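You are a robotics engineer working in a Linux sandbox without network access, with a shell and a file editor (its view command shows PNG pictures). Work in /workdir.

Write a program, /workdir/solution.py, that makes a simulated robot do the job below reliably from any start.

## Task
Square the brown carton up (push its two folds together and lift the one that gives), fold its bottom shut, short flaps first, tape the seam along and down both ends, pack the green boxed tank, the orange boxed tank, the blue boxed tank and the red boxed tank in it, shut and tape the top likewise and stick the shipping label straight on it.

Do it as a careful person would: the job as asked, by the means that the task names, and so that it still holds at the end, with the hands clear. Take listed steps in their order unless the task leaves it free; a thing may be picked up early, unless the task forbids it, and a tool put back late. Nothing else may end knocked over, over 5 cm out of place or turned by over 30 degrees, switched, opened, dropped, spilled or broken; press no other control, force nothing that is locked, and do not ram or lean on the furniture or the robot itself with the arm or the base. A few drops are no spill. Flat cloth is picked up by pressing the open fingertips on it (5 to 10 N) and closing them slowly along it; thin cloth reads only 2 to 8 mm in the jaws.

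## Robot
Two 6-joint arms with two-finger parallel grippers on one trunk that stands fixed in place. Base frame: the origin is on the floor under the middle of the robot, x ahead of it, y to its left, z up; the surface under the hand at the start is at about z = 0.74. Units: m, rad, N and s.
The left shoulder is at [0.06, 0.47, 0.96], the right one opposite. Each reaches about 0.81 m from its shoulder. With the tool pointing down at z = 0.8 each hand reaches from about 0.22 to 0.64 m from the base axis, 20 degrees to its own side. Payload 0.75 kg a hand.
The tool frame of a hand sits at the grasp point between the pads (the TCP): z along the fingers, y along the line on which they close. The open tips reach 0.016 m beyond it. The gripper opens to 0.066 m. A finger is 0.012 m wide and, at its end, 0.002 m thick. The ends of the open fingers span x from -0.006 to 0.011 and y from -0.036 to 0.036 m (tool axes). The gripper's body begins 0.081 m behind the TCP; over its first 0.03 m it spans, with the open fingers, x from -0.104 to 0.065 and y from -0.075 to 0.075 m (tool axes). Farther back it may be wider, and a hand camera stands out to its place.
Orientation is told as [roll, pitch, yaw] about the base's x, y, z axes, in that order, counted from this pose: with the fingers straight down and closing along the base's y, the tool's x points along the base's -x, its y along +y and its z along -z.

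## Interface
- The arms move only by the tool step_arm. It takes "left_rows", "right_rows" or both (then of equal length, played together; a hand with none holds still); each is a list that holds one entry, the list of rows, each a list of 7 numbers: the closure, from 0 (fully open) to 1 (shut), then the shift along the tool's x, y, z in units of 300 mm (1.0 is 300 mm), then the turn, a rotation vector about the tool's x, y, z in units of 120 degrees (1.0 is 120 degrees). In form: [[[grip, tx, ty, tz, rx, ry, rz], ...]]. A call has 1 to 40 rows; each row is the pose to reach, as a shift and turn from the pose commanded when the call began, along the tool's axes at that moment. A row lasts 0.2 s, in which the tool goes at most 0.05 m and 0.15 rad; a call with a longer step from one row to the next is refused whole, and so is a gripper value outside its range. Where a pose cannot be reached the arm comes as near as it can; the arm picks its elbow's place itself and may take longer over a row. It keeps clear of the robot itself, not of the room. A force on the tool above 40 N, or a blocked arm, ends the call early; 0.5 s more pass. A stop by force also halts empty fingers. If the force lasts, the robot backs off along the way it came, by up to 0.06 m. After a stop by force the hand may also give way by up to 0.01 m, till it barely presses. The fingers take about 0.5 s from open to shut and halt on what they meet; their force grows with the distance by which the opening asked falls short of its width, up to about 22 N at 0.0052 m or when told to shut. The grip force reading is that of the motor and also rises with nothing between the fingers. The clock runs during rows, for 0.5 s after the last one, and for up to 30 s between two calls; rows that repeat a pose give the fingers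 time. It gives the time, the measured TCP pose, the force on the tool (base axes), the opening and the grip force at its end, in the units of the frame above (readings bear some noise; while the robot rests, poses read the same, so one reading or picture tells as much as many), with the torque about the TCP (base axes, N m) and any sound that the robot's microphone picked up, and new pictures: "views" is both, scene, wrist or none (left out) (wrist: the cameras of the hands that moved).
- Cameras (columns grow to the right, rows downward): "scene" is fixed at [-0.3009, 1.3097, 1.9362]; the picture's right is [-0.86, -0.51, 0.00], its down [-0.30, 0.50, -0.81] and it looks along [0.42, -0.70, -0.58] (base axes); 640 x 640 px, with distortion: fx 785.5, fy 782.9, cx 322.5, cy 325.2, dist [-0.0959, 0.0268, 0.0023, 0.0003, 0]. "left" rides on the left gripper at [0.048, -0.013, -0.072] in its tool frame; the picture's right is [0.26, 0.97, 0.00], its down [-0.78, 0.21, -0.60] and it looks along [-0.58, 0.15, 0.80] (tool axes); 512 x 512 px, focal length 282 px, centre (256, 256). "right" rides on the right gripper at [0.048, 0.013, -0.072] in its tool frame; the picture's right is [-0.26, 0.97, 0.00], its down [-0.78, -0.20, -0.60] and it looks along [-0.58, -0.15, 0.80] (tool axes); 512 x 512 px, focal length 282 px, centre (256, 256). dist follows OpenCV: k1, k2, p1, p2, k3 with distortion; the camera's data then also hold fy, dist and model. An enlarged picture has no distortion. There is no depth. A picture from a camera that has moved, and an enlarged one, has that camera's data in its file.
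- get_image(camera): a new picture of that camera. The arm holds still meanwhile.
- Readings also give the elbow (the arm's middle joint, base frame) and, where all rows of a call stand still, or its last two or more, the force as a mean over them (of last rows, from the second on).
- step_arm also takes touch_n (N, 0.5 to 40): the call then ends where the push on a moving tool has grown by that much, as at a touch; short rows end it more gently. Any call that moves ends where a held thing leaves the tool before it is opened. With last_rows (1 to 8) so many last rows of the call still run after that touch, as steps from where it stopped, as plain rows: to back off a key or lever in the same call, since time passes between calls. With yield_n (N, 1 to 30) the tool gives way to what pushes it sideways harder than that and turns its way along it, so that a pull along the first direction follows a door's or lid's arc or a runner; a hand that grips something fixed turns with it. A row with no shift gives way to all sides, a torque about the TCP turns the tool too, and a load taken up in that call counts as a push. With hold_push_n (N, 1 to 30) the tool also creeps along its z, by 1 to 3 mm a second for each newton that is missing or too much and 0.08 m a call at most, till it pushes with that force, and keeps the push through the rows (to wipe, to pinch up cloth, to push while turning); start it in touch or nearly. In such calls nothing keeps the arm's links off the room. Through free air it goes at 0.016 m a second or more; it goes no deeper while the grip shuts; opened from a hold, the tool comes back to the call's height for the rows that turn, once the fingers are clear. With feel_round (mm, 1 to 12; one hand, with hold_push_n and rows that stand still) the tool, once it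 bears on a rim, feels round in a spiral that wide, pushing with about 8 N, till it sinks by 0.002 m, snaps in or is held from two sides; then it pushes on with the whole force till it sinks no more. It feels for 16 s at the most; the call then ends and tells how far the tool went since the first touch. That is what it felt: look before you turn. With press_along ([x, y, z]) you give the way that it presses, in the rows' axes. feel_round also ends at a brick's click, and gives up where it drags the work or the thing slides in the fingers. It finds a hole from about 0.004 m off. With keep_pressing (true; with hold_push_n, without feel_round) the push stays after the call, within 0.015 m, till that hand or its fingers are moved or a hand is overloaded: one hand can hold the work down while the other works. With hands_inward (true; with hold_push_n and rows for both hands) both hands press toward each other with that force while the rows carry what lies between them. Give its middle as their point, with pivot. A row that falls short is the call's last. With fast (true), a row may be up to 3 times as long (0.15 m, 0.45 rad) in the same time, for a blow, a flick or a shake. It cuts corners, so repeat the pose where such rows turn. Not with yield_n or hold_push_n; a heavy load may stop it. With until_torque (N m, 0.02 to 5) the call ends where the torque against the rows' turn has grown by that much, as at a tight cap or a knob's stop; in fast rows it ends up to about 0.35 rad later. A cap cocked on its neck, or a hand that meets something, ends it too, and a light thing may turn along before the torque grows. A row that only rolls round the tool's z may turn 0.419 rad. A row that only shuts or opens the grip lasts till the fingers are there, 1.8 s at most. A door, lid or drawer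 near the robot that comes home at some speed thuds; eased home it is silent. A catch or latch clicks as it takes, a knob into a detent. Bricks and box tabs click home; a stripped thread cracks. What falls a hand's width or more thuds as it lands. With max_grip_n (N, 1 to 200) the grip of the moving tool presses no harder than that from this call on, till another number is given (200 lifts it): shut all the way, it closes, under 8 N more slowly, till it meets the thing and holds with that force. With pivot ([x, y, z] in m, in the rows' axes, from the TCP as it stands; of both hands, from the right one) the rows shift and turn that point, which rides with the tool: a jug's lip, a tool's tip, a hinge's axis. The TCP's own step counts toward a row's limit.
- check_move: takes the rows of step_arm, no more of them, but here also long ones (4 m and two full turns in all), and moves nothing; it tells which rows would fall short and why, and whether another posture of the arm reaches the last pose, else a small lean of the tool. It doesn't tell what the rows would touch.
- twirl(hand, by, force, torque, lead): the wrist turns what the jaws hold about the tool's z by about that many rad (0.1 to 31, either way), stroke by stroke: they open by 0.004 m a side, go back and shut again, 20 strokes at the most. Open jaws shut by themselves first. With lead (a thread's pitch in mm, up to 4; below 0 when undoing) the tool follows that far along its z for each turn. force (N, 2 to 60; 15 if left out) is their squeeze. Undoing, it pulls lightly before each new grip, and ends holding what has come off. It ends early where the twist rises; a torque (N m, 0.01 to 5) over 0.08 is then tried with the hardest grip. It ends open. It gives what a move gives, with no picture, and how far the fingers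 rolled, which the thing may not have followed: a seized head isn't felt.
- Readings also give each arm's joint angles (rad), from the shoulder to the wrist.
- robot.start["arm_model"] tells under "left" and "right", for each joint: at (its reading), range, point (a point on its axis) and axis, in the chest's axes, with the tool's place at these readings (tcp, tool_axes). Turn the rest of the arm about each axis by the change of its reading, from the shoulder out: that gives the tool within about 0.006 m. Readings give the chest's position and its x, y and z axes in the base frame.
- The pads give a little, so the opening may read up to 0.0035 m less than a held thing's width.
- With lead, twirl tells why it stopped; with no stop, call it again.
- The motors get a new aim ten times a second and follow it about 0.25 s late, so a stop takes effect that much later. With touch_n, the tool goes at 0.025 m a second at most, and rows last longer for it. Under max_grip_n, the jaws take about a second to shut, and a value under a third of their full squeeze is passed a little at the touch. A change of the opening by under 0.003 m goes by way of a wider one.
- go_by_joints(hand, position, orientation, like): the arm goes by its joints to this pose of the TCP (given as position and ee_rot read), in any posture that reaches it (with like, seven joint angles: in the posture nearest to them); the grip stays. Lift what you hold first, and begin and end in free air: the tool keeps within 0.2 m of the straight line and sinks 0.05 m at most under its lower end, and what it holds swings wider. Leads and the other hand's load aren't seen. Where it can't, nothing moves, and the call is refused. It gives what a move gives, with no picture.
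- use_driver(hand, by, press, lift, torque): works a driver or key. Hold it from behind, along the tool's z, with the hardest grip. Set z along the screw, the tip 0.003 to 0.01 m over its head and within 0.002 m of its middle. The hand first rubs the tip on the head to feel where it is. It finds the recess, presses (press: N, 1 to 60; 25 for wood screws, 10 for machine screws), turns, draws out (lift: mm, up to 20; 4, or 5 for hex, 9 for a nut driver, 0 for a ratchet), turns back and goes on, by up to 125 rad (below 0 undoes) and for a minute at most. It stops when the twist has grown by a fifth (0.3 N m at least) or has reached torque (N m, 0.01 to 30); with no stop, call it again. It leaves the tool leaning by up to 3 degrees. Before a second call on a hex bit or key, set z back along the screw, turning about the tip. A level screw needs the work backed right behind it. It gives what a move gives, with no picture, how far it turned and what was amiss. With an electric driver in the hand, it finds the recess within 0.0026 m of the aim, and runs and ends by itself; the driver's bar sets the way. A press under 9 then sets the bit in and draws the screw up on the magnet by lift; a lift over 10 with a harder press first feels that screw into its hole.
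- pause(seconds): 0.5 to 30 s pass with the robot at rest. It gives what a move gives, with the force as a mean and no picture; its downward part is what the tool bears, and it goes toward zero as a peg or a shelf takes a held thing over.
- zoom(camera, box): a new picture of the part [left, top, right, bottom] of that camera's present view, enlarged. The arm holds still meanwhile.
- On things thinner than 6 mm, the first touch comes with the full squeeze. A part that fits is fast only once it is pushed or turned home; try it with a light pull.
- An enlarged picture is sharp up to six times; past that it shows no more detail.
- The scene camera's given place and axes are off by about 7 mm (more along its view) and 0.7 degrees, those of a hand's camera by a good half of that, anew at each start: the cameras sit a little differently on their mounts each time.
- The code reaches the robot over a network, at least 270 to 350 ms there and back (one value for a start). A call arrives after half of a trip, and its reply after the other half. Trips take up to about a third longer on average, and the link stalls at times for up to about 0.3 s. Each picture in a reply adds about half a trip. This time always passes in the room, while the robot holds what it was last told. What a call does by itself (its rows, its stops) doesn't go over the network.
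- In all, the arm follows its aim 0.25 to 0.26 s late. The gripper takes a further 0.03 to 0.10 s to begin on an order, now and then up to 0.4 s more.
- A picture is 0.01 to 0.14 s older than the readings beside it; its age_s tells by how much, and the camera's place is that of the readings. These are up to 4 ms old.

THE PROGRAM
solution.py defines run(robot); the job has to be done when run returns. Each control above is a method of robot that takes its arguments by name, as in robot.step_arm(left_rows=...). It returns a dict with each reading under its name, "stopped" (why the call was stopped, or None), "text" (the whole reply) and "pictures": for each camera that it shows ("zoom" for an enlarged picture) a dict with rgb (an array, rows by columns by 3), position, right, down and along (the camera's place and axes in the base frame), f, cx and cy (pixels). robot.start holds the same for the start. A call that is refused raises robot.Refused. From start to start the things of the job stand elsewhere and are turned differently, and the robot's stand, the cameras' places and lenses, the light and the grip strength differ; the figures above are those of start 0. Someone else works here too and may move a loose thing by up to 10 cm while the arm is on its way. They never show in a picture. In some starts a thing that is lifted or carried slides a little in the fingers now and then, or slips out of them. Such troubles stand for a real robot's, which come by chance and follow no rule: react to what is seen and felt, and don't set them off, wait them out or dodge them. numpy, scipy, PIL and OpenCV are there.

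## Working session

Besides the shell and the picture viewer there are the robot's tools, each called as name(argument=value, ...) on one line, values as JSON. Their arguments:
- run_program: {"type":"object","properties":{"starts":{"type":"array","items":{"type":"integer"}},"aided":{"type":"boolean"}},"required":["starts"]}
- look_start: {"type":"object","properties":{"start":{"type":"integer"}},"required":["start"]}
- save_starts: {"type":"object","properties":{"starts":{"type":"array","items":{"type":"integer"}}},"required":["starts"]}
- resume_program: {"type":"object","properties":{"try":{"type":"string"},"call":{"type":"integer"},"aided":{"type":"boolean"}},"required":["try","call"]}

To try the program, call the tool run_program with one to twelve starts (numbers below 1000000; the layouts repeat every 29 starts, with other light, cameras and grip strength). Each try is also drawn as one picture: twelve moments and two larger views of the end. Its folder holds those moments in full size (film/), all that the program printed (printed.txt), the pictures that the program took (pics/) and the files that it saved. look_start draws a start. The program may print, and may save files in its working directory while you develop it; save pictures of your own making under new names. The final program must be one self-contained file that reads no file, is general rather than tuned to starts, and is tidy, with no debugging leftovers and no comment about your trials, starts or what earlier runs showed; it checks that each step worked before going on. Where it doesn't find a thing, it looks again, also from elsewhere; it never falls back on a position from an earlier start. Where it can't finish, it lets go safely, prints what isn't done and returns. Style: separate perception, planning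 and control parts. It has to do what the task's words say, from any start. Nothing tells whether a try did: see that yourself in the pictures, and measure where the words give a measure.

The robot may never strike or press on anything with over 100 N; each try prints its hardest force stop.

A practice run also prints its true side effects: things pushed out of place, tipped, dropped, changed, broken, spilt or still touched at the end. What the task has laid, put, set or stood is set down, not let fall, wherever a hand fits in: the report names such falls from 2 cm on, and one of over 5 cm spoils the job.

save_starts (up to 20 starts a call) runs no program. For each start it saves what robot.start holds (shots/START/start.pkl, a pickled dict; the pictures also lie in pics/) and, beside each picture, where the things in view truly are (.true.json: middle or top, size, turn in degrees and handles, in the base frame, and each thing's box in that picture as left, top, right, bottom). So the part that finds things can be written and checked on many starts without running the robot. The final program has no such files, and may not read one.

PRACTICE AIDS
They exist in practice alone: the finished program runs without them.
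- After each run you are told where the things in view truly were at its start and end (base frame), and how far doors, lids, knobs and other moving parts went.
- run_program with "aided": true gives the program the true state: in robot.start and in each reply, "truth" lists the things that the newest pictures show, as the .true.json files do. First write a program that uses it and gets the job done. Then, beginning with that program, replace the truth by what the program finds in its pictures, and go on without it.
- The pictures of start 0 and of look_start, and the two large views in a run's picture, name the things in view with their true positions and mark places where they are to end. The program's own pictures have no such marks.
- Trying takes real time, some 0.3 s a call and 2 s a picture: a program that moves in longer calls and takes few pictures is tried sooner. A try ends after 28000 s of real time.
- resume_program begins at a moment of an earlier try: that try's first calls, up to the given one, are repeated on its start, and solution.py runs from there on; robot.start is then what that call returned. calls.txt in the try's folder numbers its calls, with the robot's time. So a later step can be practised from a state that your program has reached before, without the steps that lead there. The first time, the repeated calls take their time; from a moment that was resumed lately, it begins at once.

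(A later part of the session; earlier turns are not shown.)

```bash
cd /workdir && cat src/7_job.py
```

```text
# ======================================================================
# Control: the steps of the job
# ======================================================================

SURVEY_VIEWS = np.array([(120, 45, 0.38, -100), (-10, 40, 0.37, 0), (10, 40, 0.4, -150), (40, 40, 0.4, -130),
                         (55, 40, 0.4, 90), (100, 40, 0.36, 90)])
NO_PUSH = {hand: np.zeros(3) for hand in HANDS}
OPEN, CREASED, AJAR, SHUT = np.tile([(0, 0), (0, 75), (50, 75), (90, 90)], 2) * DEG    # the flaps of one end


class Bench:
    """The robot with what it knows of the things on the table, and its ways of looking for them."""

    def __init__(self, robot):
        self.rig = Rig(robot)
        self.edge = 0.24
        self.places = {}
        self.obstacles = {"unknown": [block((0.2, -0.6, TABLE), (0.8, 0.55, TABLE + 0.06))]}

    def note(self, name, frame, extents=None):
        self.places[name] = frame
        self.obstacles[name] = [block(*extent, frame) for extent in extents or EXTENTS[name]]

    def note_carton(self, frame, parts):
        corners = np.vstack([part for _, part in parts])
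        self.note("carton", frame, [(corners.min(axis=0), corners.max(axis=0))])

    def blocks(self, *without):
        return furniture(self.edge) + [one for name, own in self.obstacles.items() if name not in without for one in own]

    def travel(self, tools, *without, **options):
        for hand, tool in tools.items():
            self.rig.travel(hand, tool, self.blocks(*without), **options)

    def park(self, *hands):
        self.travel({hand: PARKED[hand] for hand in hands})

    def look(self, hands, target, dip, distance, aside=0, azimuth=None, spin=0):
        """Pictures of a target; each hand looks from its own side, or so many degrees aside of that."""
        there = []
        for hand in hands:
            away = np.subtract(target, SHOULDER[hand])
            wish = (np.arctan2(away[1], away[0]) / DEG + aside if azimuth is None else azimuth, dip, distance, spin)
            tool = vantage(hand, np.array(target), np.array(wish), self.blocks(), self.rig.beside(hand))
            if tool is not None:
                self.travel({hand: tool}, rest=1)
                there.append(hand)
        return [self.rig.picture(hand) for hand in there]

    def find(self, name, model, hands, dip, distance, middle=np.zeros(3), **options):
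        """Look for a thing round its last known place, from one side after another."""
        near, pictures = self.places[name], []
        for aside, further in ((0, 0), (30, 0.06), (-30, 0.06), (0, 0.14)):
            pictures = pictures[-2:] + self.look(hands, apply(near, middle), dip, distance + further, aside)
            seen = locate(model, near, pictures, radius=0.13 + further, **options)
            if seen.good:
                return seen
        raise Trouble(f"the {name} {'tank ' * (name in TANK_PAINTS)}isn't to be seen")

    def find_lying_carton(self, angle):
        seen = self.find("carton", lying_parts, HANDS, 45, 0.4, np.array([0, -0.08, 0.02]), form=[angle * DEG], unsure=[0.2])
        self.note_carton(seen.frame, lying_parts(seen.form))
        return seen.frame, seen.form[0] / DEG

    def find_carton(self, upper, lower, hands=HANDS):
        """The standing carton, whose flaps are about as given."""
        loose = 0.15 * (upper < 1.5)
        seen = self.find("carton", carton_parts, hands, 38, 0.42, form=np.r_[0, upper, lower], unsure=np.r_[0.1, loose, 0.03 * (lower < 1.5)])
        self.note_carton(seen.frame, carton_parts(seen.form))
        return seen

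    def survey(self):
        """Calibrate the arms on the flat carton and find all things."""
        rig, middle, pictures = self.rig, np.array([0.44, -0.04, TABLE]), []
        areas = {"left": pose((0.46, 0.3, TABLE + TANK[2] / 2)), "right": pose((0.53, -0.4, TABLE + GUN_HEIGHT))}
        wide = {}
        self.park("right")
        for hand, side in SIDE.items():
            own = [picture for azimuth, dip, distance, spin in SURVEY_VIEWS
                   for picture in self.look([hand], middle, dip, distance, azimuth=-side * azimuth, spin=-side * spin)]
            rig[hand].gain = colour_gain([picture.raw for picture in own])
            wide[hand] = [picture for aside in (-25, 25) for picture in self.look([hand], areas[hand][:3, 3], 55, 0.38, aside)]
            pictures += own
            self.park(hand)
        calibrate(rig.arms, pictures, {}, [40])
        things = {"carton": (flat_parts(()), next(search(flat_parts(()), pose(middle + 0.08 * EY), 0.15, 0.5, pictures)))}
        things = {"carton": (flat_parts(()), calibrate(rig.arms, pictures, things, [40, 18])[0]["carton"])}
        wanted = [(paint, tank_parts(paint), "left", areas["left"], {"swing": 1.47}) for paint in TANK_PAINTS]
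        wanted += [("gun", gun_parts, "right", areas["right"], {}),
                   ("label", label_parts, "right", pose((0.6, -0.48, TABLE + LABEL_HEIGHT)), {"context": feeder_parts})]
        for picture in wide["left"] + wide["right"]:
            picture.develop()
        for name, model, hand, near, options in wanted:
            self.places[name], seen = near, locate(model, near, wide[hand], radius=0.2, **options)
            seen = seen if seen.good else self.find(name, model, [hand], 55, 0.36, **options)
            things[name] = model(())[::2], seen.frame
        frames, agreeing = calibrate(rig.arms, pictures + wide["left"] + wide["right"], things, [10, 6])
        if min(agreeing.values()) < 7:
            raise Trouble("the arms can't be calibrated on what the cameras show")
        self.edge, self.obstacles = table_edge(pictures), {}
        self.note_carton(frames.pop("carton"), flat_parts(()))
        for name, frame in frames.items():
            self.note(name, frame)


def slide_flat_carton(bench):
    """Drag the flat carton to where there is room at both of its folds."""
    rig, start = bench.rig, bench.places["carton"]
    end = roomy_place(start, bench.edge, bench.blocks("carton")[1:])
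    if np.all(np.less(apart(start, end), (0.008, 0.04))):
        return
    ys, tops = (0.07, -0.2), np.array([0.007, 0.009])
    bench.travel(on_flat(start, ys, tops + 0.03))
    rig.move(on_flat(start, ys, tops), speed=0.03)
    rig.push({hand: -5 * EZ for hand in HANDS})
    rig.move(paths([on_flat(blend(start, end, share), ys, tops) for share in (0.5, 1)]), speed=0.04, spin=0.2)
    rig.move(on_flat(end, ys, tops + 0.04), speed=0.06, push=NO_PUSH)
    bench.note_carton(end, flat_parts(()))


def lift_fold(bench, frame, force):
    """Push the two folds together till one gives, raise that one and let it sink to where it stays."""
    rig, along, ys = bench.rig, frame[:3, 1], AT_FOLDS
    bench.travel(on_flat(frame, (0.1, -0.27), (0.05, 0.05)))
    rig.move(paths([on_flat(frame, y, (z, z)) for y, z in (((0.1, -0.27), 0.016), (ys, 0.014), (ys, 0.004))]), speed=0.05)
    rig.settle(*HANDS)
    met = rig.feel(HANDS, -EZ, 0.014)
    heights = np.array([apply(inverse(frame), met[hand])[2] - 0.0012 if hand in met else 0 for hand in HANDS])
    rig.move(on_flat(frame, ys, heights + (0.0005, 0.0025)))
    rig.move(on_flat(frame, (0.135, -0.276), heights + (0.0005, 0.0025)), speed=0.03)
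    rig.push(inward(along, 8), rest=0)
    rig.move(on_flat(frame, (0.135, -0.276), heights + (0.0005, 0.02)), speed=0.03)
    rig.squeeze(force)
    rig.squeeze(7)
    rig.move(paths([lifting_fold(frame, heights, angle) for angle in (11, 15, 20, 25)]), speed=0.06, push=inward(along, 9))
    frames = [shifted(frame, -0.004 * k * along) for k in range(1, 6)]
    rig.move(paths([lifting_fold(frame, heights, angle) for frame, angle in zip(frames, range(35, 76, 10))]), speed=0.06, push=inward(along, 2))
    frame = frames[-1]
    rig.move(paths([lifting_fold(frame, heights, angle, 0.004) for angle in range(67, 26, -10)]
                   + [lifting_fold(frame, heights, 27, 0.025)]), speed=0.08, push=NO_PUSH)
    rig.shift({"left": 0.06 * EZ + 0.005 * along, "right": 0.04 * EZ})
    bench.note_carton(frame, lying_parts([22 * DEG]))


def stand_up(bench, frame, angle):
    """Take the opened carton by its folds, stand it on its top flaps and bend it past square so that it stays square."""
    rig, along = bench.rig, frame[:3, 1]
    loose = lying_cradles(frame, angle + 3, (0.006, 0.02))
    bench.travel({hand: shifted(tool, 0.045 * EZ) for hand, tool in loose.items()})
    rig.move({hand: shifted(tool, 0.01 * EZ) for hand, tool in loose.items()})
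    rig.move(loose, speed=0.02)
    rig.move(lying_cradles(frame, angle + 10), speed=0.04, push=inward(along, 4))
    for opened, dip, *gaps in ((50, 50, 0.066, 0.06), (68, 25, 0.05, 0.04), (76, 15, 0.04, 0.04), (84, 15, 0.052, 0.052), (92, 15, 0.066, 0.066)):
        rig.move(rocked_cradles(frame, opened, dip, gaps), speed=0.08, spin=0.5, opening=dict(zip(HANDS, gaps)), push=inward(along, 3))
    start, place = frame @ pose((0, -0.08, 0)), (np.clip(bench.edge + 0.12, 0.39, 0.45), -0.05)
    end = pose((*place, TABLE), start[:3, :3])
    rolling = ((94, 5, 0.2), (98, 30, 0.22), (104, 60, 0.22), (109, 85, 0.175), (111, 90, 0.15), (113, 90, 0.131))
    rig.move(paths([rolled_cradles(shifted(blend(start, end, roll / 90), height * EZ), opened, roll) for opened, roll, height in rolling]),
             speed=0.1, spin=0.6, push=inward(along, 4))
    middle = spot((*place, 92), TABLE + 0.13)
    rig.move(paths([rolled_cradles(blend(shifted(end, 0.131 * EZ), middle, share), 113 + 17 * share, 90) for share in (0.5, 1)]),
             speed=0.05, push=inward(middle[:3, 1], 4))
    rig.move(paths([rolled_cradles(spot((*place, azimuth), TABLE + 0.13), opened, 90, back)
                    for opened, azimuth, back in ((115, 98, 0), (100, 102, 0), (90, 102, 0), (90, 102, 0.045))]), speed=0.04, push=NO_PUSH)
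    bench.note_carton(spot((*place, 70), TABLE + LONG_HINGE + FLAP), carton_parts(np.zeros(9)))


def shift_carton(bench, seen, place, force):
    """Slide the standing carton between the fingertips to a place, or half the way if it has far to turn."""
    rig, start, end = bench.rig, seen.frame, spot(place, seen.frame[2, 3])
    end = blend(start, end, 1 if apart(start, end)[1] < 48 * DEG else 0.5)
    holds = plan_shift(start, end, bench.blocks("carton"))

    def go(share, push, speed=0.08, **where):
        frame = blend(start, end, share)
        rig.move({hand: on_wall(frame, hold, **where) for hand, hold in holds.items()}, speed=speed, spin=0.4,
                 push=inward(frame[:3, :3] @ heading(holds["left"][0] * DEG), push))

    rig.set_jaws(left=FULL_OPENING, right=FULL_OPENING)
    bench.travel({hand: on_wall(start, hold, 0.02) for hand, hold in holds.items()})
    go(0, 0, 0.04)
    go(0, force)
    for share in np.linspace(0, 1, 2 + int(apart(start, end)[1] / 0.3))[1:]:
        go(share, force, rise=0.002)
    go(1, force, rise=-0.002)
    go(1, 0, 0.05, out=0.02)
    bench.note_carton(end, carton_parts(seen.form))


def bring_carton(bench, place, upper, lower, force=6):
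    """Have the carton stand at a place; returns its sighting there."""
    for _ in range(6):
        seen = bench.find_carton(upper, lower)
        if np.all(np.less(apart(seen.frame, spot(place, seen.frame[2, 3])), (0.012, 5 * DEG))):
            return seen
        shift_carton(bench, seen, place, force)
    raise Trouble("the carton doesn't stay where it is put")


def square_up(bench):
    slide_flat_carton(bench)
    frame, angle = bench.find_lying_carton(2)
    for force in (26, 28, 30):
        if angle < 13:
            lift_fold(bench, frame, force)
            frame, angle = bench.find_lying_carton(20)
    if angle < 13:
        raise Trouble("neither fold gives")
    stand_up(bench, frame, angle)
    if abs(bench.find_carton(OPEN, OPEN).form[0]) > 12 * DEG:
        raise Trouble("the carton doesn't stay square")


def crease_short_flaps(bench):
    """Bend the upper short flaps in past level, so that they stay nearly flat."""
    rig, rim = bench.rig, shifted(bench.places["carton"], SHORT_HINGE * EZ)
    rig.set_jaws(left=FULL_OPENING, right=0 if faces_away(rim) else FULL_OPENING)
    bench.travel(on_short_flaps(rim, 0, 0.028))
    rig.move(paths([on_short_flaps(rim, *step) for step in ((0, 0.008), (20, 0.002), (45, 0))]), speed=0.05)
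    rig.move(paths([on_short_flaps(rim, angle) for angle in (65, 85, 105, 126)]), speed=0.05, push={hand: -4 * EZ for hand in HANDS})
    rig.wait(7)
    rig.move(paths([on_short_flaps(rim, *step) for step in ((100, 0), (70, 0), (60, 0.01), (60, 0.07))]), speed=0.08, push=NO_PUSH)
    rig.set_jaws(right=FULL_OPENING)


def fold_long_flaps(bench):
    """Fold the upper long flaps over the short ones, which the right hand holds down till the first one covers them."""
    rig, rim = bench.rig, shifted(bench.places["carton"], SHORT_HINGE * EZ)
    rig.set_jaws(left=0)
    bench.travel({"right": over_seam(rim, 0, 0.11), "left": by_long_flap("left", rim, 0.13, 0.1, 10)})
    rig.move({"right": over_seam(rim, 0, 0.01)}, speed=0.08)
    rig.move({"right": over_seam(rim, -0.003, -0.034)}, speed=0.03, push={"right": -3 * EZ})
    rig.move({"left": [by_long_flap("left", rim, 0.072, 0.092, 6)] + [on_long_edge("left", rim, angle) for angle in (3, 16)]}, speed=0.04)
    rig.move({"left": [on_long_edge("left", rim, angle) for angle in (31, 43)]}, speed=0.04, push={"left": -4 * EZ})
    rig.move({"right": [over_seam(rim, *step) for step in ((-0.008, -0.015), (-0.015, 0.01), (-0.025, 0.06, 75), (-0.04, 0.12, 70))]},
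             speed=0.06, push={"right": 0 * EZ})
    rig.move({"left": [on_long_edge("left", rim, angle) for angle in (50, 60, 75, 90)]}, speed=0.05, opening={"right": 0})
    bench.travel({"right": by_long_flap("right", rim, 0.11, 0.1, 10)})
    rig.move({"left": [on_long_edge("left", rim, angle) for angle in (75, 60, 45)]
              + [on_long_edge("left", rim, 45, 0.01), on_long_face(rim, 45, 0.02)]}, speed=0.08, push={"left": 0 * EZ})
    rig.move({"left": [on_long_face(rim, angle) for angle in (45, 60, 75, 91)]}, speed=0.06, push={"left": -4 * EZ})
    rig.push({"left": -10 * EZ})
    rig.move({"right": [by_long_flap("right", rim, 0.072, 0.092, 6)] + [on_long_edge("right", rim, angle) for angle in (3, 16)]}, speed=0.04)
    rig.move({"right": [on_long_edge("right", rim, angle) for angle in (31, 43, 50, 60, 75, 90)]}, speed=0.045, push={"right": -4 * EZ})
    rig.wait(6)
    heights = [rig[hand].tip[2] - rim[2, 3] for hand in HANDS]
    rig.move({"right": [on_long_edge("right", rim, angle) for angle in (75, 60, 45)] + [on_long_edge("right", rim, 45, 0.04)]},
             speed=0.08, push={"right": 0 * EZ})
    rig.move({"left": [on_long_face(rim, angle) for angle in (75, 60, 45)] + [on_long_face(rim, 45, 0.03)]}, speed=0.08, push={"left": 0 * EZ})
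    rig.set_jaws(left=FULL_OPENING, right=FULL_OPENING)
    if max(heights) > 0.025:
        raise Trouble("the flaps don't go down")


def take_gun(bench):
    """Grip the tape gun by its handle and raise it; returns the grip and the hand's way back."""
    rig = bench.rig
    rig.set_jaws(right=0.055)
    lying = bench.find("gun", gun_parts, ["right"], 62, 0.24).frame
    bench.note("gun", lying)
    grip, descent, raising = plan_gun_grasp(lying)
    bench.travel({"right": descent[0]})
    rig.picture("right")
    rig.move({"right": descent[1]}, speed=0.06)
    rig.settle("right")
    rig.set_jaws(right=0)
    rig.picture("right")
    rig["right"].carry(grip, GUN_SPHERES, GUN_MASS, GUN_CENTRE)
    way = [frame @ grip for frame in raising]
    rig.move({"right": way}, speed=0.1, spin=0.5)
    del bench.obstacles["gun"]
    rig.picture("right")
    return grip, (descent + way)[::-1]


def put_gun_back(bench, way):
    rig = bench.rig
    bench.travel({"right": way[0]})
    rig.move({"right": way[:-1]}, speed=0.08, spin=0.5)
    rig["right"].carry()
    rig.move({"right": way[-2]})
    rig.set_jaws(right=0.045)
    rig.move({"right": way[-1]})
    bench.note("gun", bench.places["gun"])
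    rig.set_jaws(right=FULL_OPENING)


def run_tape(bench, top, grip):
    """Roll tape up the far end, along the seam and down the near end, and cut it."""
    rig, ahead = bench.rig, top[:3, 1]

    def roll(steps, push=None):
        rig.move({"right": [gun_on(top, *step) @ grip for step in steps]}, speed=0.04, push=None if push is None else {"right": push})

    def surface(way, step, lag):
        rig.settle("right")
        met = rig.feel(["right"], way, 0.025, step, lag, apply(inverse(grip), ROLLER))
        if not met:
            raise Trouble("the roller doesn't meet the carton")
        return apply(inverse(top), met["right"])

    bench.travel({"right": gun_on(top, -0.18, -0.05, 138) @ grip, "left": holding_down(top, -0.003, 0.075, 0.07)})
    rig.move({"left": holding_down(top, -0.003, 0.075, 0.025)}, speed=0.05)
    rig.move({"left": holding_down(top, 0, 0.075, 0)}, speed=0.03, opening={"left": 0.04}, push={"left": -14 * EZ})
    roll([(-0.146, -0.052, 138)])
    far = surface(ahead, 0.003, 0.004)[1]
    roll([(far, -0.052, 138)], 5 * ahead)
    for z in (-0.03, -0.015, 0):
        roll([(far, z, 138)])
    roll([(far, 0.015, 135), (-0.13, 0.022, 120)], 2 * ahead)
    roll([(-0.117, 0.017, 100)], 0 * EZ)
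    level = surface(-EZ, 0.0015, 0.002)[2]
    for y, handle in ((-0.11, 95), (-0.08, 90), (-0.05, 90), (-0.02, 90)):
        roll([(y, level, handle)], -7 * EZ)
    rig.move({"left": holding_down(top, 0, 0.075, 0.04)}, speed=0.05, push={"left": 0 * EZ}, opening={"left": FULL_OPENING})
    bench.travel({"left": holding_down(top, 0.062, 0.025, 0.025, 50, -160)}, "carton")
    rig.move({"left": holding_down(top, 0.062, 0.025, 0, 50, -160)}, speed=0.03, push={"left": -12 * EZ})
    for y, handle in ((0.02, 85), (0.06, 80), (0.1, 65), (0.122, 52)):
        roll([(y, level, handle)])
    roll([(0.137, level, 42), (0.147, -0.006, 28)], 0 * EZ)
    near = surface(-ahead, 0.003, 0.004)[1]
    for z in (-0.008, -0.02, -0.035, -0.052):
        roll([(near, z, 28)], -5 * ahead)
    roll([(0.14, -0.055, 45), (0.142, -0.055, 60), (0.15, -0.055, 80)], 0 * EZ)
    roll([(0.2, -0.055, 60), (0.24, -0.055, 60)])
    rig.shift({"left": 0.05 * EZ}, push={"left": 0 * EZ})


def tape_seam(bench, lower, force):
    seen = bring_carton(bench, WORK_SPOT, AJAR, lower, force)
    top = shifted(seen.frame, OUTSIDE[2] * EZ)
    grip, way_back = take_gun(bench)
    run_tape(bench, top, grip)
    bench.note_carton(seen.frame, carton_parts(np.r_[0, SHUT, lower]))
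    bench.park("left")
    put_gun_back(bench, way_back)


def shut_bottom(bench):
    crease_short_flaps(bench)
    bring_carton(bench, WORK_SPOT, CREASED, OPEN)
    fold_long_flaps(bench)


def tape_bottom(bench):
    tape_seam(bench, OPEN, 6)


def turn_over(bench):
    """Lift the carton between the fingertips and turn it end over end onto its taped bottom."""
    rig, start = bench.rig, bring_carton(bench, TURN_SPOT, SHUT, OPEN).frame
    end, dips = spot(PACK_SPOT, TABLE + OUTSIDE[2]), np.array([42, 50])

    def holds(frame, rise, tilt, roll=0, out=0.0):
        spin = about(apply(frame, rise * EZ), frame[:3, 0] * roll * DEG)
        return {hand: spin @ frame @ tip_at((side * (OUTSIDE[0] + out + 0.005 * sin(abs(dip))), 0, rise), pointing(90 + 90 * side, dip))
                for (hand, side), dip in zip(SIDE.items(), tilt * dips * cos(roll))}

    rig.set_jaws(left=FULL_OPENING, right=0.012)
    bench.travel(holds(start, -0.011, 1, out=0.02))
    rig.move(holds(start, -0.011, 1), speed=0.04, push=inward(start[:3, 0], 3))
    rig.push(inward(start[:3, 0], 8))
    rig.move(paths([holds(start, rise, tilt) for rise, tilt in ((0.02, 1), (0.06, 0.6), (0.1, 0.2))]), speed=0.06, spin=0.3)
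    rig.move(paths([holds(start, 0.1, 0.2, roll) for roll in range(10, 181, 10)]), speed=0.06, spin=0.5)
    high = shifted(start, 0.089 * EZ)
    rig.move(paths([holds(blend(high, end, share), 0.011, min(1, 0.2 + share), 180) for share in np.linspace(0.1, 1, 10)]),
             speed=0.06, spin=0.3)
    rig.move(holds(end, 0.009, 1, 180, 0.02), speed=0.05, push=NO_PUSH)
    bench.note_carton(end, carton_parts(np.r_[0, OPEN, SHUT]))
    rig.set_jaws(right=FULL_OPENING)
    bring_carton(bench, PACK_SPOT, OPEN, SHUT)


def take_tank(bench, paint):
    """Take a tank with the left hand and lift it; returns the grip."""
    rig = bench.rig
    rig.set_jaws(left=FULL_OPENING)
    for _ in range(6):
        tool, grip = plan_tank_grasp(bench.places[paint], bench.blocks(paint)[1:])
        bench.travel({"left": shifted(tool, 0.07 * EZ)}, rest=1)
        seen = locate(tank_parts(paint), bench.places[paint], [rig.picture("left")], swing=1.47)
        seen = seen if seen.good else bench.find(paint, tank_parts(paint), ["left"], 52, 0.28, swing=1.47)
        motion = seen.frame @ inverse(bench.places[paint])
        moved = np.any(np.greater(apart(seen.frame, bench.places[paint]), (0.012, 0.1)))
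        bench.note(paint, seen.frame)
        if moved:
            continue
        tool = motion @ tool
        rig.move({"left": shifted(tool, 0.025 * EZ)}, speed=0.08)
        rig.settle("left")
        rig.move({"left": tool}, speed=0.04)
        rig.set_jaws(left=0)
        rig["left"].carry(grip, TANK_SPHERES, 0.1)
        rig.shift({"left": 0.06 * EZ}, speed=0.08)
        if rig["left"].width > 0.035:
            del bench.obstacles[paint]
            return grip
        rig["left"].carry()
        rig.set_jaws(left=FULL_OPENING)
    raise Trouble(f"the {paint} tank can't be taken")


def pack(bench):
    """Stand the tanks side by side across the carton, the outer ones pushed to its ends."""
    rig, carton = bench.rig, bench.places["carton"]
    bench.park("right")
    order = sorted(TANK_PAINTS, key=lambda paint: bench.places[paint][1, 3])
    for paint, y, outer in zip(TANK_PAINTS, (-0.043, 0.043, -0.034, 0.031), (True, True, False, False)):
        grip = take_tank(bench, paint)
        tool = tank_in(carton, y, 0.001) @ grip
        bench.travel({"left": about(apply(tool, TIP) + 0.21 * EZ, carton[:3, 1] * 12 * DEG) @ shifted(tool, 0.21 * EZ)})
        rig.picture("left")
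        rig.move({"left": [shifted(tool, 0.11 * EZ), shifted(tool, 0.05 * EZ)]}, speed=0.08)
        rig.settle("left")
        rig.move({"left": tool}, speed=0.04)
        rig["left"].carry()
        rig.set_jaws(left=0.058)
        rig.shift({"left": 0.03 * EZ}, speed=0.06)
        if outer:
            side = np.sign(y)
            rig.move({"left": [tank_in(carton, side * place, height) @ tank_grip()
                               for place, height in ((-0.035, 0.03), (-0.035, 0), (0.03, 0), (0.022, 0.01))]},
                     speed=0.06, opening={"left": FULL_OPENING})
        rig.move({"left": [tank_in(carton, 0, 0.11) @ tank_grip(), tank_in(carton, 0, 0.19) @ tank_grip(40)]}, speed=0.12)
        rig.picture("left")


def shut_top(bench):
    bring_carton(bench, WORK_SPOT, OPEN, SHUT, 8)
    crease_short_flaps(bench)
    bring_carton(bench, WORK_SPOT, CREASED, SHUT, 8)
    fold_long_flaps(bench)


def tape_top(bench):
    tape_seam(bench, SHUT, 8)


def stick_label(bench):
    rig = bench.rig
    top = shifted(bring_carton(bench, WORK_SPOT, SHUT, SHUT, 8).frame, OUTSIDE[2] * EZ)
    label = bench.find("label", label_parts, ["right"], 60, 0.18, context=feeder_parts).frame
    bench.note("label", label)
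    place = label_place(top)
    swing, pitch = plan_pinch(label, place, bench.blocks("label", "carton"))
    rig.set_jaws(right=0.016)
    bench.travel({"right": pinch(label, -0.075, 0, pitch, swing)})
    rig.settle("right")
    rig.picture("right")
    rig.move({"right": pinch(label, -0.045, 0, pitch, swing)}, speed=0.03)
    rig.settle("right")
    rig.set_jaws(right=0)
    rig.move({"right": [pinch(label, x, z, pitch, swing) for x, z in ((-0.05, 0.02), (-0.06, 0.06), (-0.07, 0.14))]}, speed=0.05)
    rig["right"].carry(pinch(np.eye(4), -0.045, 0, 0, swing), LABEL_SPHERES)
    bench.travel({"right": pinch(place, -0.03, 0.09, 15, swing)})
    rig.picture("right")
    rig.picture("left")
    rig.settle("right")
    rig.move({"right": [pinch(place, *step, swing) for step in ((-0.032, 0.05, 15), (-0.044, 0.025, 20), (-0.048, 0.007, 28))]}, speed=0.03)
    rig["right"].carry()

    def press(y):
        rig.move({"left": [holding_down(top, -0.0415, y, z) for z in (0.012, 0)]}, speed=0.04)
        rig.push({"left": -8 * EZ})

    rig.set_jaws(left=0.04)
    bench.travel({"left": holding_down(top, -0.0415, 0.04, 0.03)})
    for y in (0.045, 0.015, -0.01, -0.03, -0.048):
        press(y)
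        if y == 0.015:
            rig.set_jaws(right=0.006)
            rig.move({"right": pinch(place, -0.08, 0.009, 28, swing)}, speed=0.02)
            rig.move({"right": pinch(place, -0.14, 0.06, 28, swing)})
        rig.shift({"left": 0.015 * EZ}, push={"left": 0 * EZ})
    rig.shift({"left": 0.04 * EZ})
    rig.set_jaws(left=FULL_OPENING, right=FULL_OPENING)
    bench.find_carton(SHUT, SHUT)


STEPS = (("finding the things", Bench.survey), ("squaring the carton up", square_up), ("folding the bottom shut", shut_bottom),
         ("taping the bottom", tape_bottom), ("turning the carton over", turn_over), ("packing the tanks", pack),
         ("folding the top shut", shut_top), ("taping the top", tape_top), ("sticking the label on", stick_label))


def run(robot):
    bench = Bench(robot)
    for done, (_, step) in enumerate(STEPS):
        try:
            step(bench)
        except (Trouble, robot.Refused) as trouble:
            print(f"Stopped: {trouble}. Not done: {', '.join(name for name, _ in STEPS[done:])}.")
            break
```

```bash
cd /workdir && cat src/3_perception.py
```

```text
# ======================================================================
# Perception: pictures and the fitting of shapes
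# ======================================================================

CARD_COLOUR = np.array([160, 132, 95])
PAINTS = {  # hue and its spread (degrees), range of saturation, range of brightness
    "card": (34, 13, (0.29, 2), (30, 999)),
    "lit card": (34, 13, (0.29, 2), (112, 999)),
    "tape": (32, 11, (0.58, 2), (30, 999)),
    "plastic": (2, 13, (0.4, 2), (45, 999)),
    "white": (0, 999, (-1, 0.17), (140, 999)),
    "feeder": (0, 999, (-1, 0.3), (20, 125)),
    "dark": (0, 999, (-1, 2), (-99, 88)),
}
TANK_TOPS = {  # hue, its spread and the least chroma of each tank's lit face
    "green": (102, 30, 17), "orange": (29, 10, 84), "blue": (218, 14, 35), "red": (5, 13, 55)}


def within(value, low, high, softness):
    return np.clip(np.minimum(value - low, high - value) / softness + 0.5, 0, 1)


def sample(image, pixels):
    """Values of an image at an array of pixels; 0 outside it."""
    grid = np.asarray(pixels, np.float32).reshape(len(pixels), -1, 2)
    return cv2.remap(image, grid, None, cv2.INTER_LINEAR).reshape(pixels.shape[:-1] + image.shape[2:])


def colour_gain(images):
    """Factors for red, green and blue that undo a camera's cast, from pictures that show much card."""
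    pixels = np.vstack([cv2.resize(image, (128, 128), interpolation=cv2.INTER_AREA) for image in images]).astype(np.float32)
    hue, saturation, value = cv2.split(cv2.cvtColor(pixels, cv2.COLOR_RGB2HSV))
    card = (np.abs(hue - 34) < 16) & (saturation > 0.22) & (value > 60)
    card = cv2.erode(card.astype(np.uint8), np.ones((7, 7))) > 0
    return CARD_COLOUR / np.median(pixels[card], axis=0) if card.sum() > 300 else np.ones(3)


class Picture:
    """A hand camera's picture; `beside` are the spheres of the other arm, which may be in the way."""

    def __init__(self, data, arm, beside):
        self.arm, self.reading, self.width, self.beside = arm, arm.reading, arm.width, beside
        self.raw, self.focal, self.centre = data["rgb"], data["f"], np.array([data["cx"], data["cy"]]) - 0.5
        self.develop()

    def develop(self):
        """Work the picture up with the arm's present calibration."""
        tool = forward(self.arm.hand, self.reading + self.arm.zero)
        self.camera = tool @ self.arm.mount
        self.rgb = cv2.GaussianBlur((self.raw * self.arm.gain).astype(np.float32), (0, 0), 0.7)
        self.hsv, self.masks = cv2.split(cv2.cvtColor(self.rgb, cv2.COLOR_RGB2HSV)), {}
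        robot = np.zeros(self.raw.shape[:2], np.uint8)
        for _, corners in finger_parts(self.width, 0.075):
            cv2.fillConvexPoly(robot, cv2.convexHull(self.project(apply(tool, corners)).astype(np.int32)), 1)
        centres, radii = self.beside
        for pixel, depth, radius in zip(self.project(centres), self.depth(centres), radii):
            if depth > radius:
                cv2.circle(robot, pixel.astype(int).tolist(), int(1.3 * self.focal * radius / depth), 1, -1)
        grey = (self.hsv[2] < 115) & (self.hsv[1] * self.hsv[2] < 14)
        hidden = cv2.dilate(robot, np.ones((17, 17))) & grey
        self.clear = 1 - cv2.dilate(hidden, np.ones((5, 5))).astype(np.float32)

    def depth(self, points):
        return (points - self.camera[:3, 3]) @ self.camera[:3, 2]

    def project(self, points):
        local = (points - self.camera[:3, 3]) @ self.camera[:3, :3]
        return self.centre + self.focal * local[..., :2] / np.maximum(local[..., 2:], 0.005)

    def paint(self, name):
        """For each pixel, how surely it has this paint."""
        if name in TANK_TOPS and name not in self.masks:
            self.masks[name] = self.lit_faces(*TANK_TOPS[name])
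        if name not in self.masks:
            hue, spread, saturation, value = PAINTS[name]
            self.masks[name] = (within(wrap(self.hsv[0] - hue, 360), -spread, spread, 5)
                                * within(self.hsv[1], *saturation, 0.08) * within(self.hsv[2], *value, 20))
        return self.masks[name]

    def lit_faces(self, hue, spread, least):
        """The most colourful faces of a hue, with their print filled in."""
        chroma = self.hsv[1] * self.hsv[2] * (np.abs(wrap(self.hsv[0] - hue, 360)) < spread)
        lit = chroma > np.maximum(least, 0.68 * cv2.dilate(cv2.blur(chroma, (3, 3)), np.ones((91, 91))))
        lit = cv2.morphologyEx(cv2.medianBlur(lit.astype(np.uint8), 3), cv2.MORPH_CLOSE, np.ones((7, 7)))
        for contour in cv2.findContours(lit, cv2.RETR_EXTERNAL, cv2.CHAIN_APPROX_SIMPLE)[0]:
            cv2.fillConvexPoly(lit, cv2.convexHull(contour), 1)
        return lit.astype(np.float32)

    def edges(self, paint, pixels, normals, reach):
        """Along each outward normal: how far off the paint ends, whether it does, and whether the view is clear."""
        steps = np.arange(-reach - 3, reach + 3.1, 0.5)
        grid = pixels[:, None] + steps[:, None] * normals[:, None]
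        colour, inside, clear = (sample(image, grid) for image in (self.rgb, self.paint(paint), self.clear))
        if paint == "dark":
            clear[:] = 1
        ends = np.clip(inside[:, :-12] - inside[:, 12:], 0, 1) * clear[:, :-12] * clear[:, 12:]
        slope = np.linalg.norm(colour[:, 7:-5] - colour[:, 5:-7], axis=2)
        peak = np.zeros(slope.shape, bool)
        peak[:, 1:-1] = (slope[:, 1:-1] > slope[:, :-2]) & (slope[:, 1:-1] >= slope[:, 2:])
        merit = (peak & (ends > 0.5) & (slope > 3)) * slope ** 0.3 * (1 - 0.4 * np.abs(steps[6:-6]) / reach)
        best, rows = np.clip(merit.argmax(axis=1), 1, None), np.arange(len(pixels))
        before, top, after = (slope[rows, best + k] for k in (-1, 0, 1))
        offsets = steps[6 + best] + 0.25 * (after - before) / np.maximum(2 * top - before - after, 1e-3)
        return offsets, merit.max(axis=1) > 0, clear[:, len(steps) // 2 - 6:len(steps) // 2 + 7].min(axis=1) > 0.9


def outline(parts, picture):
    """Spots on the outline of placed parts: their paints, their shares of all corners, their outward normals."""
    corners = np.vstack([part for _, part in parts])
    pixels, depths = picture.project(corners), picture.depth(corners)
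    spots, hulls, first = [], [], 0
    for paint, part in parts:
        ring = first + cv2.convexHull(pixels[first:first + len(part)].astype(np.float32), returnPoints=False)[:, 0]
        first += len(part)
        sides = pixels[np.roll(ring, -1)] - pixels[ring]
        lengths = np.linalg.norm(sides, axis=1) + 1e-9
        normals = sides[:, ::-1] * (1, -1) / lengths[:, None]
        hulls.append((paint, normals, (normals * pixels[ring]).sum(axis=1)))
        for a, b, length, normal in zip(ring, np.roll(ring, -1), lengths, normals):
            count = min(int(length / 5 + 0.3), 80) * (min(depths[a], depths[b]) > 0.01)
            for share in (np.arange(count) + 0.5) / max(count, 1):
                spots.append((paint, a, b, share * depths[a] / (share * depths[a] + (1 - share) * depths[b]), normal))
    if not spots:
        return np.zeros(0, str), np.zeros((0, len(corners))), np.zeros((0, 2))
    paints, a, b, share, normals = map(np.array, zip(*spots))
    shares = np.eye(len(corners))[a] * (1 - share[:, None]) + np.eye(len(corners))[b] * share[:, None]
    places, keep = picture.project(shares @ corners), np.ones(len(spots), bool)
    for paint, outward, limits in hulls:
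        for step in (0.3, 2, 5):
            keep &= (paints != paint) | (((places + step * normals) @ outward.T - limits).max(axis=1) > 0)
    return paints[keep], shares[keep], normals[keep]


class Sighting:
    """Where a thing was seen and in what form; `support` is the share of its visible outline that was found."""

    def __init__(self, frame, form, support, count, information):
        self.frame, self.form, self.support, self.count, self.information = frame, form, support, count, information
        self.good = support > 0.55 and count > 30


def fit(model, frame, form, spread, pictures, reaches=(14, 9, 5, 3, 2)):
    """Move and form a model till its outline lies on the edges of its paints.

    spread: how unsure the guess is, for shifts and turns in its own frame and then for its form.
    """
    free = np.flatnonzero(spread)
    scale = np.diag(np.asarray(spread, float))[free]

    def state(x):
        change = x @ scale
        return frame @ pose(change[:3], turn(change[3:6])), form + change[6:]

    def placed(x):
        where, shape = state(x)
        return [(paint, apply(where, corners)) for paint, corners in model(shape)]

    x, prior = np.zeros(len(free)), np.eye(len(free))
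    for reach in reaches:
        parts = placed(x)
        corners = np.array([np.vstack([part for _, part in placed(x + 1e-3 * nudge)]) for nudge in np.vstack([0 * x, prior])])
        slopes, offsets, visible = np.zeros((0, len(x))), np.zeros(0), 0
        for picture in pictures:
            paints, shares, normals = outline(parts, picture)
            pixels = picture.project(shares @ corners)
            moves = 1e3 * ((pixels[1:] - pixels[0]) * normals).sum(axis=2).T
            for paint in np.unique(paints):
                own = paints == paint
                offset, found, clear = picture.edges(paint, pixels[0, own], normals[own], reach)
                slopes, offsets = np.vstack([slopes, moves[own][found]]), np.r_[offsets, offset[found]]
                visible += (found | clear).sum()
        step = 0 * x
        for width in reach * np.array([2, 1, 0.5, 0.3, 0.3]):
            weights = 1 / (1 + ((offsets - slopes @ step) / width) ** 2) / (0.5 + reach / 4) ** 2
            information = slopes.T * weights @ slopes
            step = np.linalg.solve(information + prior, slopes.T @ (weights * offsets) - x)
        x = x + step
    count = int((np.abs(offsets - slopes @ step) < 1.8).sum())
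    back = np.linalg.pinv(scale)
    return Sighting(*state(x), count / max(visible, 1), count, back @ information @ back.T)


def probes(parts, paint):
    """Points on the parts of a paint, and a ring of points round their top."""
    own = [corners[::1 + 2 * (len(corners) // 24)] for name, corners in parts if name == paint]
    inside = [part.mean(axis=0) + share * (part - part.mean(axis=0)) for part in own for share in (0.45, 0.85)]
    low, high = np.vstack(own).min(axis=0), np.vstack(own).max(axis=0)
    ring = [(low + share * (high - low)) * along + beyond * (1 - along - EZ) + high * EZ
            for share in (0.1, 0.5, 0.9) for along in (EX, EY) for beyond in (low - 0.01, high + 0.01)]
    return np.unique(np.vstack(inside).round(3), axis=0)[::1 + len(own) // 4], np.array(ring)


def search(parts, near, radius, swing, pictures):
    """Level frames, shifted and turned from `near` by so much at most, in which the parts best cover their paints."""
    steps, yaws = np.arange(-radius, radius + 1e-6, 0.01), yaw_of(near) + np.linspace(-swing, swing, 15)
    places = near[:3, 3] + np.array(np.meshgrid(steps, steps, [0])).reshape(3, -1).T
    merits = np.zeros((len(yaws), len(places)))
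    for paint in {name for name, _ in parts}:
        for picture in pictures:
            mask = cv2.blur(cv2.morphologyEx(picture.paint(paint), cv2.MORPH_CLOSE, np.ones((7, 7))), (7, 7))
            evidence = (mask - 0.4) * picture.clear
            for points, weight in zip(probes(parts, paint), (1, -0.6)):
                for merit, yaw in zip(merits, yaws):
                    merit += weight * sample(evidence, picture.project(places[:, None] + points @ turn(yaw * EZ).T)).mean(axis=1)
    while merits.max() > -np.inf:
        turned, placed = np.unravel_index(merits.argmax(), merits.shape)
        yield pose(places[placed], turn(yaws[turned] * EZ))
        merits[max(turned - 1, 0):turned + 2, np.linalg.norm(places - places[placed], axis=1) < 0.025] = -np.inf


def locate(model, near, pictures, form=(), unsure=(), radius=0.13, swing=0.6, context=None):
    """The best sighting of a level thing round where it is expected; `context` is a fuller model to search with."""
    form, spread = np.array(form, float), np.r_[0.01, 0.01, 0, 0, 0, 0.1, unsure]
    best = fit(model, near, form, spread, pictures)
    starts = search((context or model)(form), near, radius, swing, pictures)
    for _ in range(8):
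        if best.support > 0.75 and best.good:
            break
        best = max(best, fit(model, next(starts), form, spread, pictures), key=lambda seen: seen.count * seen.support)
    return best


def table_edge(pictures):
    """How far ahead of the robot the table begins."""
    xs = np.arange(0.2, 0.45, 0.005)
    points = np.stack(np.meshgrid(xs, np.linspace(-0.4, 0.3, 30), [TABLE], indexing="ij"), axis=-1)[:, :, 0]
    balance = sum(sample(np.sign(picture.hsv[2] - 110) * picture.clear * (1 - picture.paint("card")), picture.project(points)).sum(axis=1)
                  for picture in pictures)
    return xs[np.cumsum(balance).argmin()]


# ======================================================================
# Perception: calibration of the arms and their cameras
# ======================================================================

def whitener(information, noise):
    """The matrix that scales the error of a sighting, to which so much noise is added, to unit size."""
    covariance = np.linalg.inv(information + 1e-2 * np.eye(6)) + np.diag(np.repeat(noise, 3) ** 2)
    return np.linalg.inv(np.linalg.cholesky(covariance))


def seen_from_camera(parts, pictures, spread, reaches):
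    """Fit placed parts as a rigid whole; the sighting's frame is their motion in the camera's axes."""
    camera = pictures[0].camera
    local = [(paint, apply(inverse(camera), corners)) for paint, corners in parts]
    seen = fit(lambda form: local, camera, np.zeros(0), np.repeat(spread, 3), pictures, reaches)
    seen.frame = inverse(camera) @ seen.frame
    return seen


def calibrate(arms, pictures, things, rounds):
    """Find the joints' zeros and the cameras' mounts from pictures of the fingers and of things on the table.

    things: (parts, guessed frame) by name. Returns the things' frames, and how many sightings agree for each arm.
    """
    spread = np.r_[np.tile(np.repeat([0.015, 0.035, 0.004, 0.005], 3), 2), np.tile([0.05, 0.05, 0.001, 0.2], len(things))]
    x = np.r_[np.ravel([[arms[hand].zero, offset_of(inverse(CAMERA_MOUNT[hand]) @ arms[hand].mount)] for hand in HANDS]),
              np.zeros(4 * len(things))] / spread

    def unpack(x):
        x = x * spread
        own = {hand: (part[:6], CAMERA_MOUNT[hand] @ pose(part[6:9], turn(part[9:])))
               for hand, part in zip(HANDS, x[:24].reshape(2, 12))}
        return own, {name: frame @ pose(part[:3], turn(part[3] * EZ))
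                     for (name, (_, frame)), part in zip(things.items(), x[24:].reshape(-1, 4))}

    def errors(x, notes):
        own, frames = unpack(x)
        tools = {picture: forward(picture.arm.hand, picture.reading + own[picture.arm.hand][0]) for picture in pictures}
        out = []
        for picture, name, guess, seen, scale in notes:
            camera = tools[picture] @ own[picture.arm.hand][1]
            out.append(scale @ (offset_of(inverse(camera) @ frames.get(name, tools[picture]) @ guess) - seen))
        return np.reshape(out, (-1, 6))

    for widest in rounds:
        notes, frames, reaches = [], unpack(x)[1], [reach for reach in (40, 28, 18, 10, 6, 3, 2) if reach <= widest]
        for picture in pictures:
            targets = [(name, parts, frames[name], (widest * 4e-4, widest * 1e-3), 10) for name, (parts, _) in things.items()]
            targets.append((None, finger_parts(picture.width, 0.04), picture.camera @ inverse(picture.arm.mount), (0.005, 0.006), 100))
            for name, parts, frame, unsure, overlap in targets:
                seen = seen_from_camera([(paint, apply(frame, corners)) for paint, corners in parts], [picture], unsure, reaches)
                if seen.support > 0.7 and seen.count > 25:
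                    notes.append((picture, name, inverse(frame) @ picture.camera, offset_of(seen.frame),
                                  whitener(seen.information / overlap, (0.0007, 0.002))))
        x = least_squares(lambda x: np.r_[errors(x, notes).ravel(), x], x, loss="soft_l1", f_scale=2, max_nfev=10).x
        own, frames = unpack(x)
        for hand, arm in arms.items():
            arm.recalibrate(*own[hand])
        for picture in pictures:
            picture.develop()
    agreeing = [note[0].arm.hand for note, error in zip(notes, errors(x, notes)) if note[1] and np.linalg.norm(error) < 4]
    return frames, {hand: agreeing.count(hand) for hand in HANDS}
```

```bash
cd /workdir && cat mk.py && cat sim/fake.py && cat /tmp/h.py && ls . sim && cat two.sh loc.py
```

```text
#!/usr/bin/env python3
"""mk.py final | mk.py LAST [from=RUN:STEP] [shots=regex] [out=file] [extra=file]"""
import sys,glob,pickle,os
os.chdir('/workdir'); kw=dict(a.split('=',1) for a in sys.argv[2:]); F=sorted(glob.glob('src/*.py')); T=[open(f).read() for f in F]; s=''.join(T)
if sys.argv[1]!='final':
    R=None
    if 'from' in kw:
        run,step=kw['from'].split(':'); f=open(glob.glob(f'{run}/marks.pkl' if '/' in run else f'runs/{run}*/marks.pkl')[0],'rb')
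        while (m:=pickle.load(f))['step']!=int(step): pass
        if 'at' in kw: m.update(n=int(kw['at']),mid=True)
        R=pickle.dumps(m); print('resume at call',m['n'])
    s+=open('exp/harness.py').read()+f"JOBLINE={''.join(T[:-1]).count(chr(10))}; ENDLINE={s.count(chr(10))}; LAST={sys.argv[1]}; SHOTS={kw.get('shots','')!r}; RESUME={R!r}\n"+(open(kw['extra']).read() if 'extra' in kw else '')
open(kw.get('out','solution.py'),'w').write(s)
# perception replaced by the replica's state (executed in the solution's namespace)
_rng=np.random.default_rng(SIM.seed)
def _level(p,yaw,z,n=1): return pose((*(np.array(p[:2])+n*_rng.normal(0,.0012,2)),z),turn(EZ*(yaw+n*_rng.normal(0,.006))))
def locate(model,near,pictures,form=(),**k):
    T={t['id']:t for t in SIM.truth()}; form=np.array(form,float)
    if model is lying_parts:
        P=T['carton']['pose']; F=_level(P[:3,3],yaw_of(P)+np.pi/2,TABLE); form=np.array([T['left']['now']*DEG])
    elif model is carton_parts:
        A=SIM.body('front'); mid=(np.array(T['left']['centre'])+T['right']['centre'])/2
        if abs(A[2,2])<.95: return Sighting(near,form,0,0,None)
        yaw=yaw_of(near)+wrap(yaw_of(A)-np.pi/2-yaw_of(near),np.pi); F=_level(mid,yaw,near[2,3]); form[0]=wrap(yaw_of(SIM.body('left'))-yaw,np.pi)
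        for n in SIM.flaps:
            p=apply(inverse(F),T[n]['pivot']); form[(1 if p[2]>0 else 5)+int(round(np.arctan2(p[1],p[0])/np.pi*2))%4]=T[n]['now']*DEG
    elif model is gun_parts: P=T['gun']['pose']; F=_level(P[:3,3],yaw_of(P),TABLE+GUN_HEIGHT)
    elif model is label_parts: P=T['label']['pose']; F=_level(P[:3,3],yaw_of(P)+np.pi/2,TABLE+LABEL_HEIGHT)
    else: P=T[model(())[0][0]]['pose']; F=_level(P[:3,3],yaw_of(near)+wrap(yaw_of(P)-yaw_of(near),np.pi),TABLE+TANK[2]/2)
    if model in(lying_parts,carton_parts): log('seen',f'{SIM.d.time:.0f}s',mm(F[:2,3]),round(yaw_of(F)/DEG+90*(model is carton_parts)),(form/DEG).round().astype(int))
    return Sighting(F,form,1,100,None)
def _survey(b):
    for h in HANDS: b.rig[h].recalibrate(SIM.err[h],CAMERA_MOUNT[h])
    b.park('right','left'); b.edge=.245+SIM.L['room'][0]; b.obstacles={}
    b.note_carton(locate(lying_parts,np.eye(4),[]).frame,flat_parts(()))
    for n,m in [(p,tank_parts(p)) for p in TANK_PAINTS]+[('gun',gun_parts),('label',label_parts)]: b.note(n,locate(m,np.eye(4),[]).frame)
STEPS=((STEPS[0][0],_survey),)+STEPS[1:]
Rig.picture=lambda s,h:None
_run_tape=run_tape
def run_tape(*a,**k): r=_run_tape(*a,**k); SIM.tape(); return r
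_log=log
def log(*a): _log(*a,*[f'{SIM.d.time:.0f}s']*(a[0] in('STEP','FAIL')))


Rig.squeeze=lambda s,f:None
_lift=lift_fold
def lift_fold(b,frame,force):
    G=[g for g in range(SIM.m.ngeom) if SIM.m.geom(g).name.startswith('carton')]; a=SIM.m.jnt_qposadr[SIM.m.body('front').jntadr[0]]; q=SIM.d.qpos[a:a+7].copy(); SIM.d.qpos[a]+=5; keep=SIM.d.qpos[a+7:a+18].copy()
    _lift(b,frame,force); SIM.d.qpos[a:a+18]=np.r_[q,keep]; SIM.d.qpos[a:a+3]-=.016*frame[:3,1]; SIM.d.qvel=0; th=22*DEG
    for n in('w0','w1','w2'): SIM.d.joint(n).qpos=th
    SIM.m.qpos_spring[SIM.creases[0]]=th+(.085*np.cos(th)-.05)/SIM.P['kwall']; SIM.wait(.5)

TIGHT={}
_rows=Arm.rows_for
def rows_for(s,tools,push):
    R=_rows(s,tools,push); w=caller().split(':')[-1]
    for q,_,_ in R:
        room=np.minimum(q-JOINT_LOW,JOINT_HIGH-q)/DEG
        for k,v,lim in [('s',abs(q[4])/DEG,12),('far',room[2] if q[2]<1 else 99,20)]+[(f'q{j+1}',room[j],8) for j in(0,1,3,4,5)]:
            if v<lim: TIGHT[w,s.hand[0],k]=min(v,TIGHT.get((w,s.hand[0],k),99))
    return R
Arm.rows_for=rows_for
import sys; sys.argv=['v']; exec(open('/workdir/v.py').read().split("if __name__")[0])
.:
camview.py
dry.py
ed.py
exp
last.sh
loc.py
mk.py
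mk.sh
mont.py
old
pics
runs
shots
show_truth.py
sim
solution.py
src
start0
two.sh
v.py
viz.py

sim:
cal.pkl
fake.py
layouts.json
mklayouts.py
replica.py
#!/bin/bash
# two.sh A B [args]: two local layouts side by side
a=$1; b=$2; shift 2
(./loc.py $a "$@" > /tmp/la.txt 2>&1 & ./loc.py $b "$@" > /tmp/lb.txt 2>&1; wait); cat /tmp/la.txt; echo ======; cat /tmp/lb.txt
#!/usr/bin/env python3
"""loc.py [layout] [key=value..]: run /tmp/s.py on the local replica (folder /tmp/L<layout>); t=1,2,3 draws those times; v=az,el,span"""
import sys,os,time,traceback,pickle; sys.path.insert(0,'/workdir/sim')
os.environ['OMP_NUM_THREADS']=os.environ['OPENBLAS_NUM_THREADS']='1'
import replica,numpy as np
kw=dict(a.split('=') for a in sys.argv[1:] if '=' in a); pos=[a for a in sys.argv[1:] if '=' not in a]
times=kw.pop('t',None); views=kw.pop('v','20,35,0.8'); cols=int(kw.pop('cols',4)); px=int(kw.pop('n',330)); quiet=kw.pop('q',None); src=kw.pop('src','/tmp/s.py'); at=eval(kw.pop('c','(.42,0,.86)'))
d=f'/tmp/L{pos[0]}'+kw.pop('d',''); os.makedirs(d,exist_ok=True); os.chdir(d)
r=replica.Robot(int(pos[0]),**{k:eval(v) for k,v in kw.items()}); t0=time.time()
if 'show' in pos: r.frames=pickle.load(open('frames.pkl','rb'))
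else:
    S={'LOCAL':True,'SIM':r}; exec(compile(open(src).read(),src,'exec'),S); exec(compile(open('/workdir/sim/fake.py').read(),'fake','exec'),S)
    if S['RESUME']: r.restore(pickle.loads(S['RESUME'])['sim'])
    try: S['run'](r)
    except Exception: traceback.print_exc(limit=-3)
    print(*[l.strip() for l in open('log.txt')][-int(quiet or 200):],sep=' | ')
    print('TIGHT',*[f'{a}{b}.{c}={v:.0f}' for (a,b,c),v in S['TIGHT'].items()]); r.report(); print(f'sim {r.d.time:.0f}s wall {time.time()-t0:.0f}s'); pickle.dump(r.frames,open('frames.pkl','wb'))
if times:
    T=np.linspace(*eval(times.replace(':',','))) if ':' in times else eval('['+times+']')
    r.film(T,cols,px,views=[dict(zip(('az','el','span'),eval(v)),at=at) for v in views.split('/')])
```

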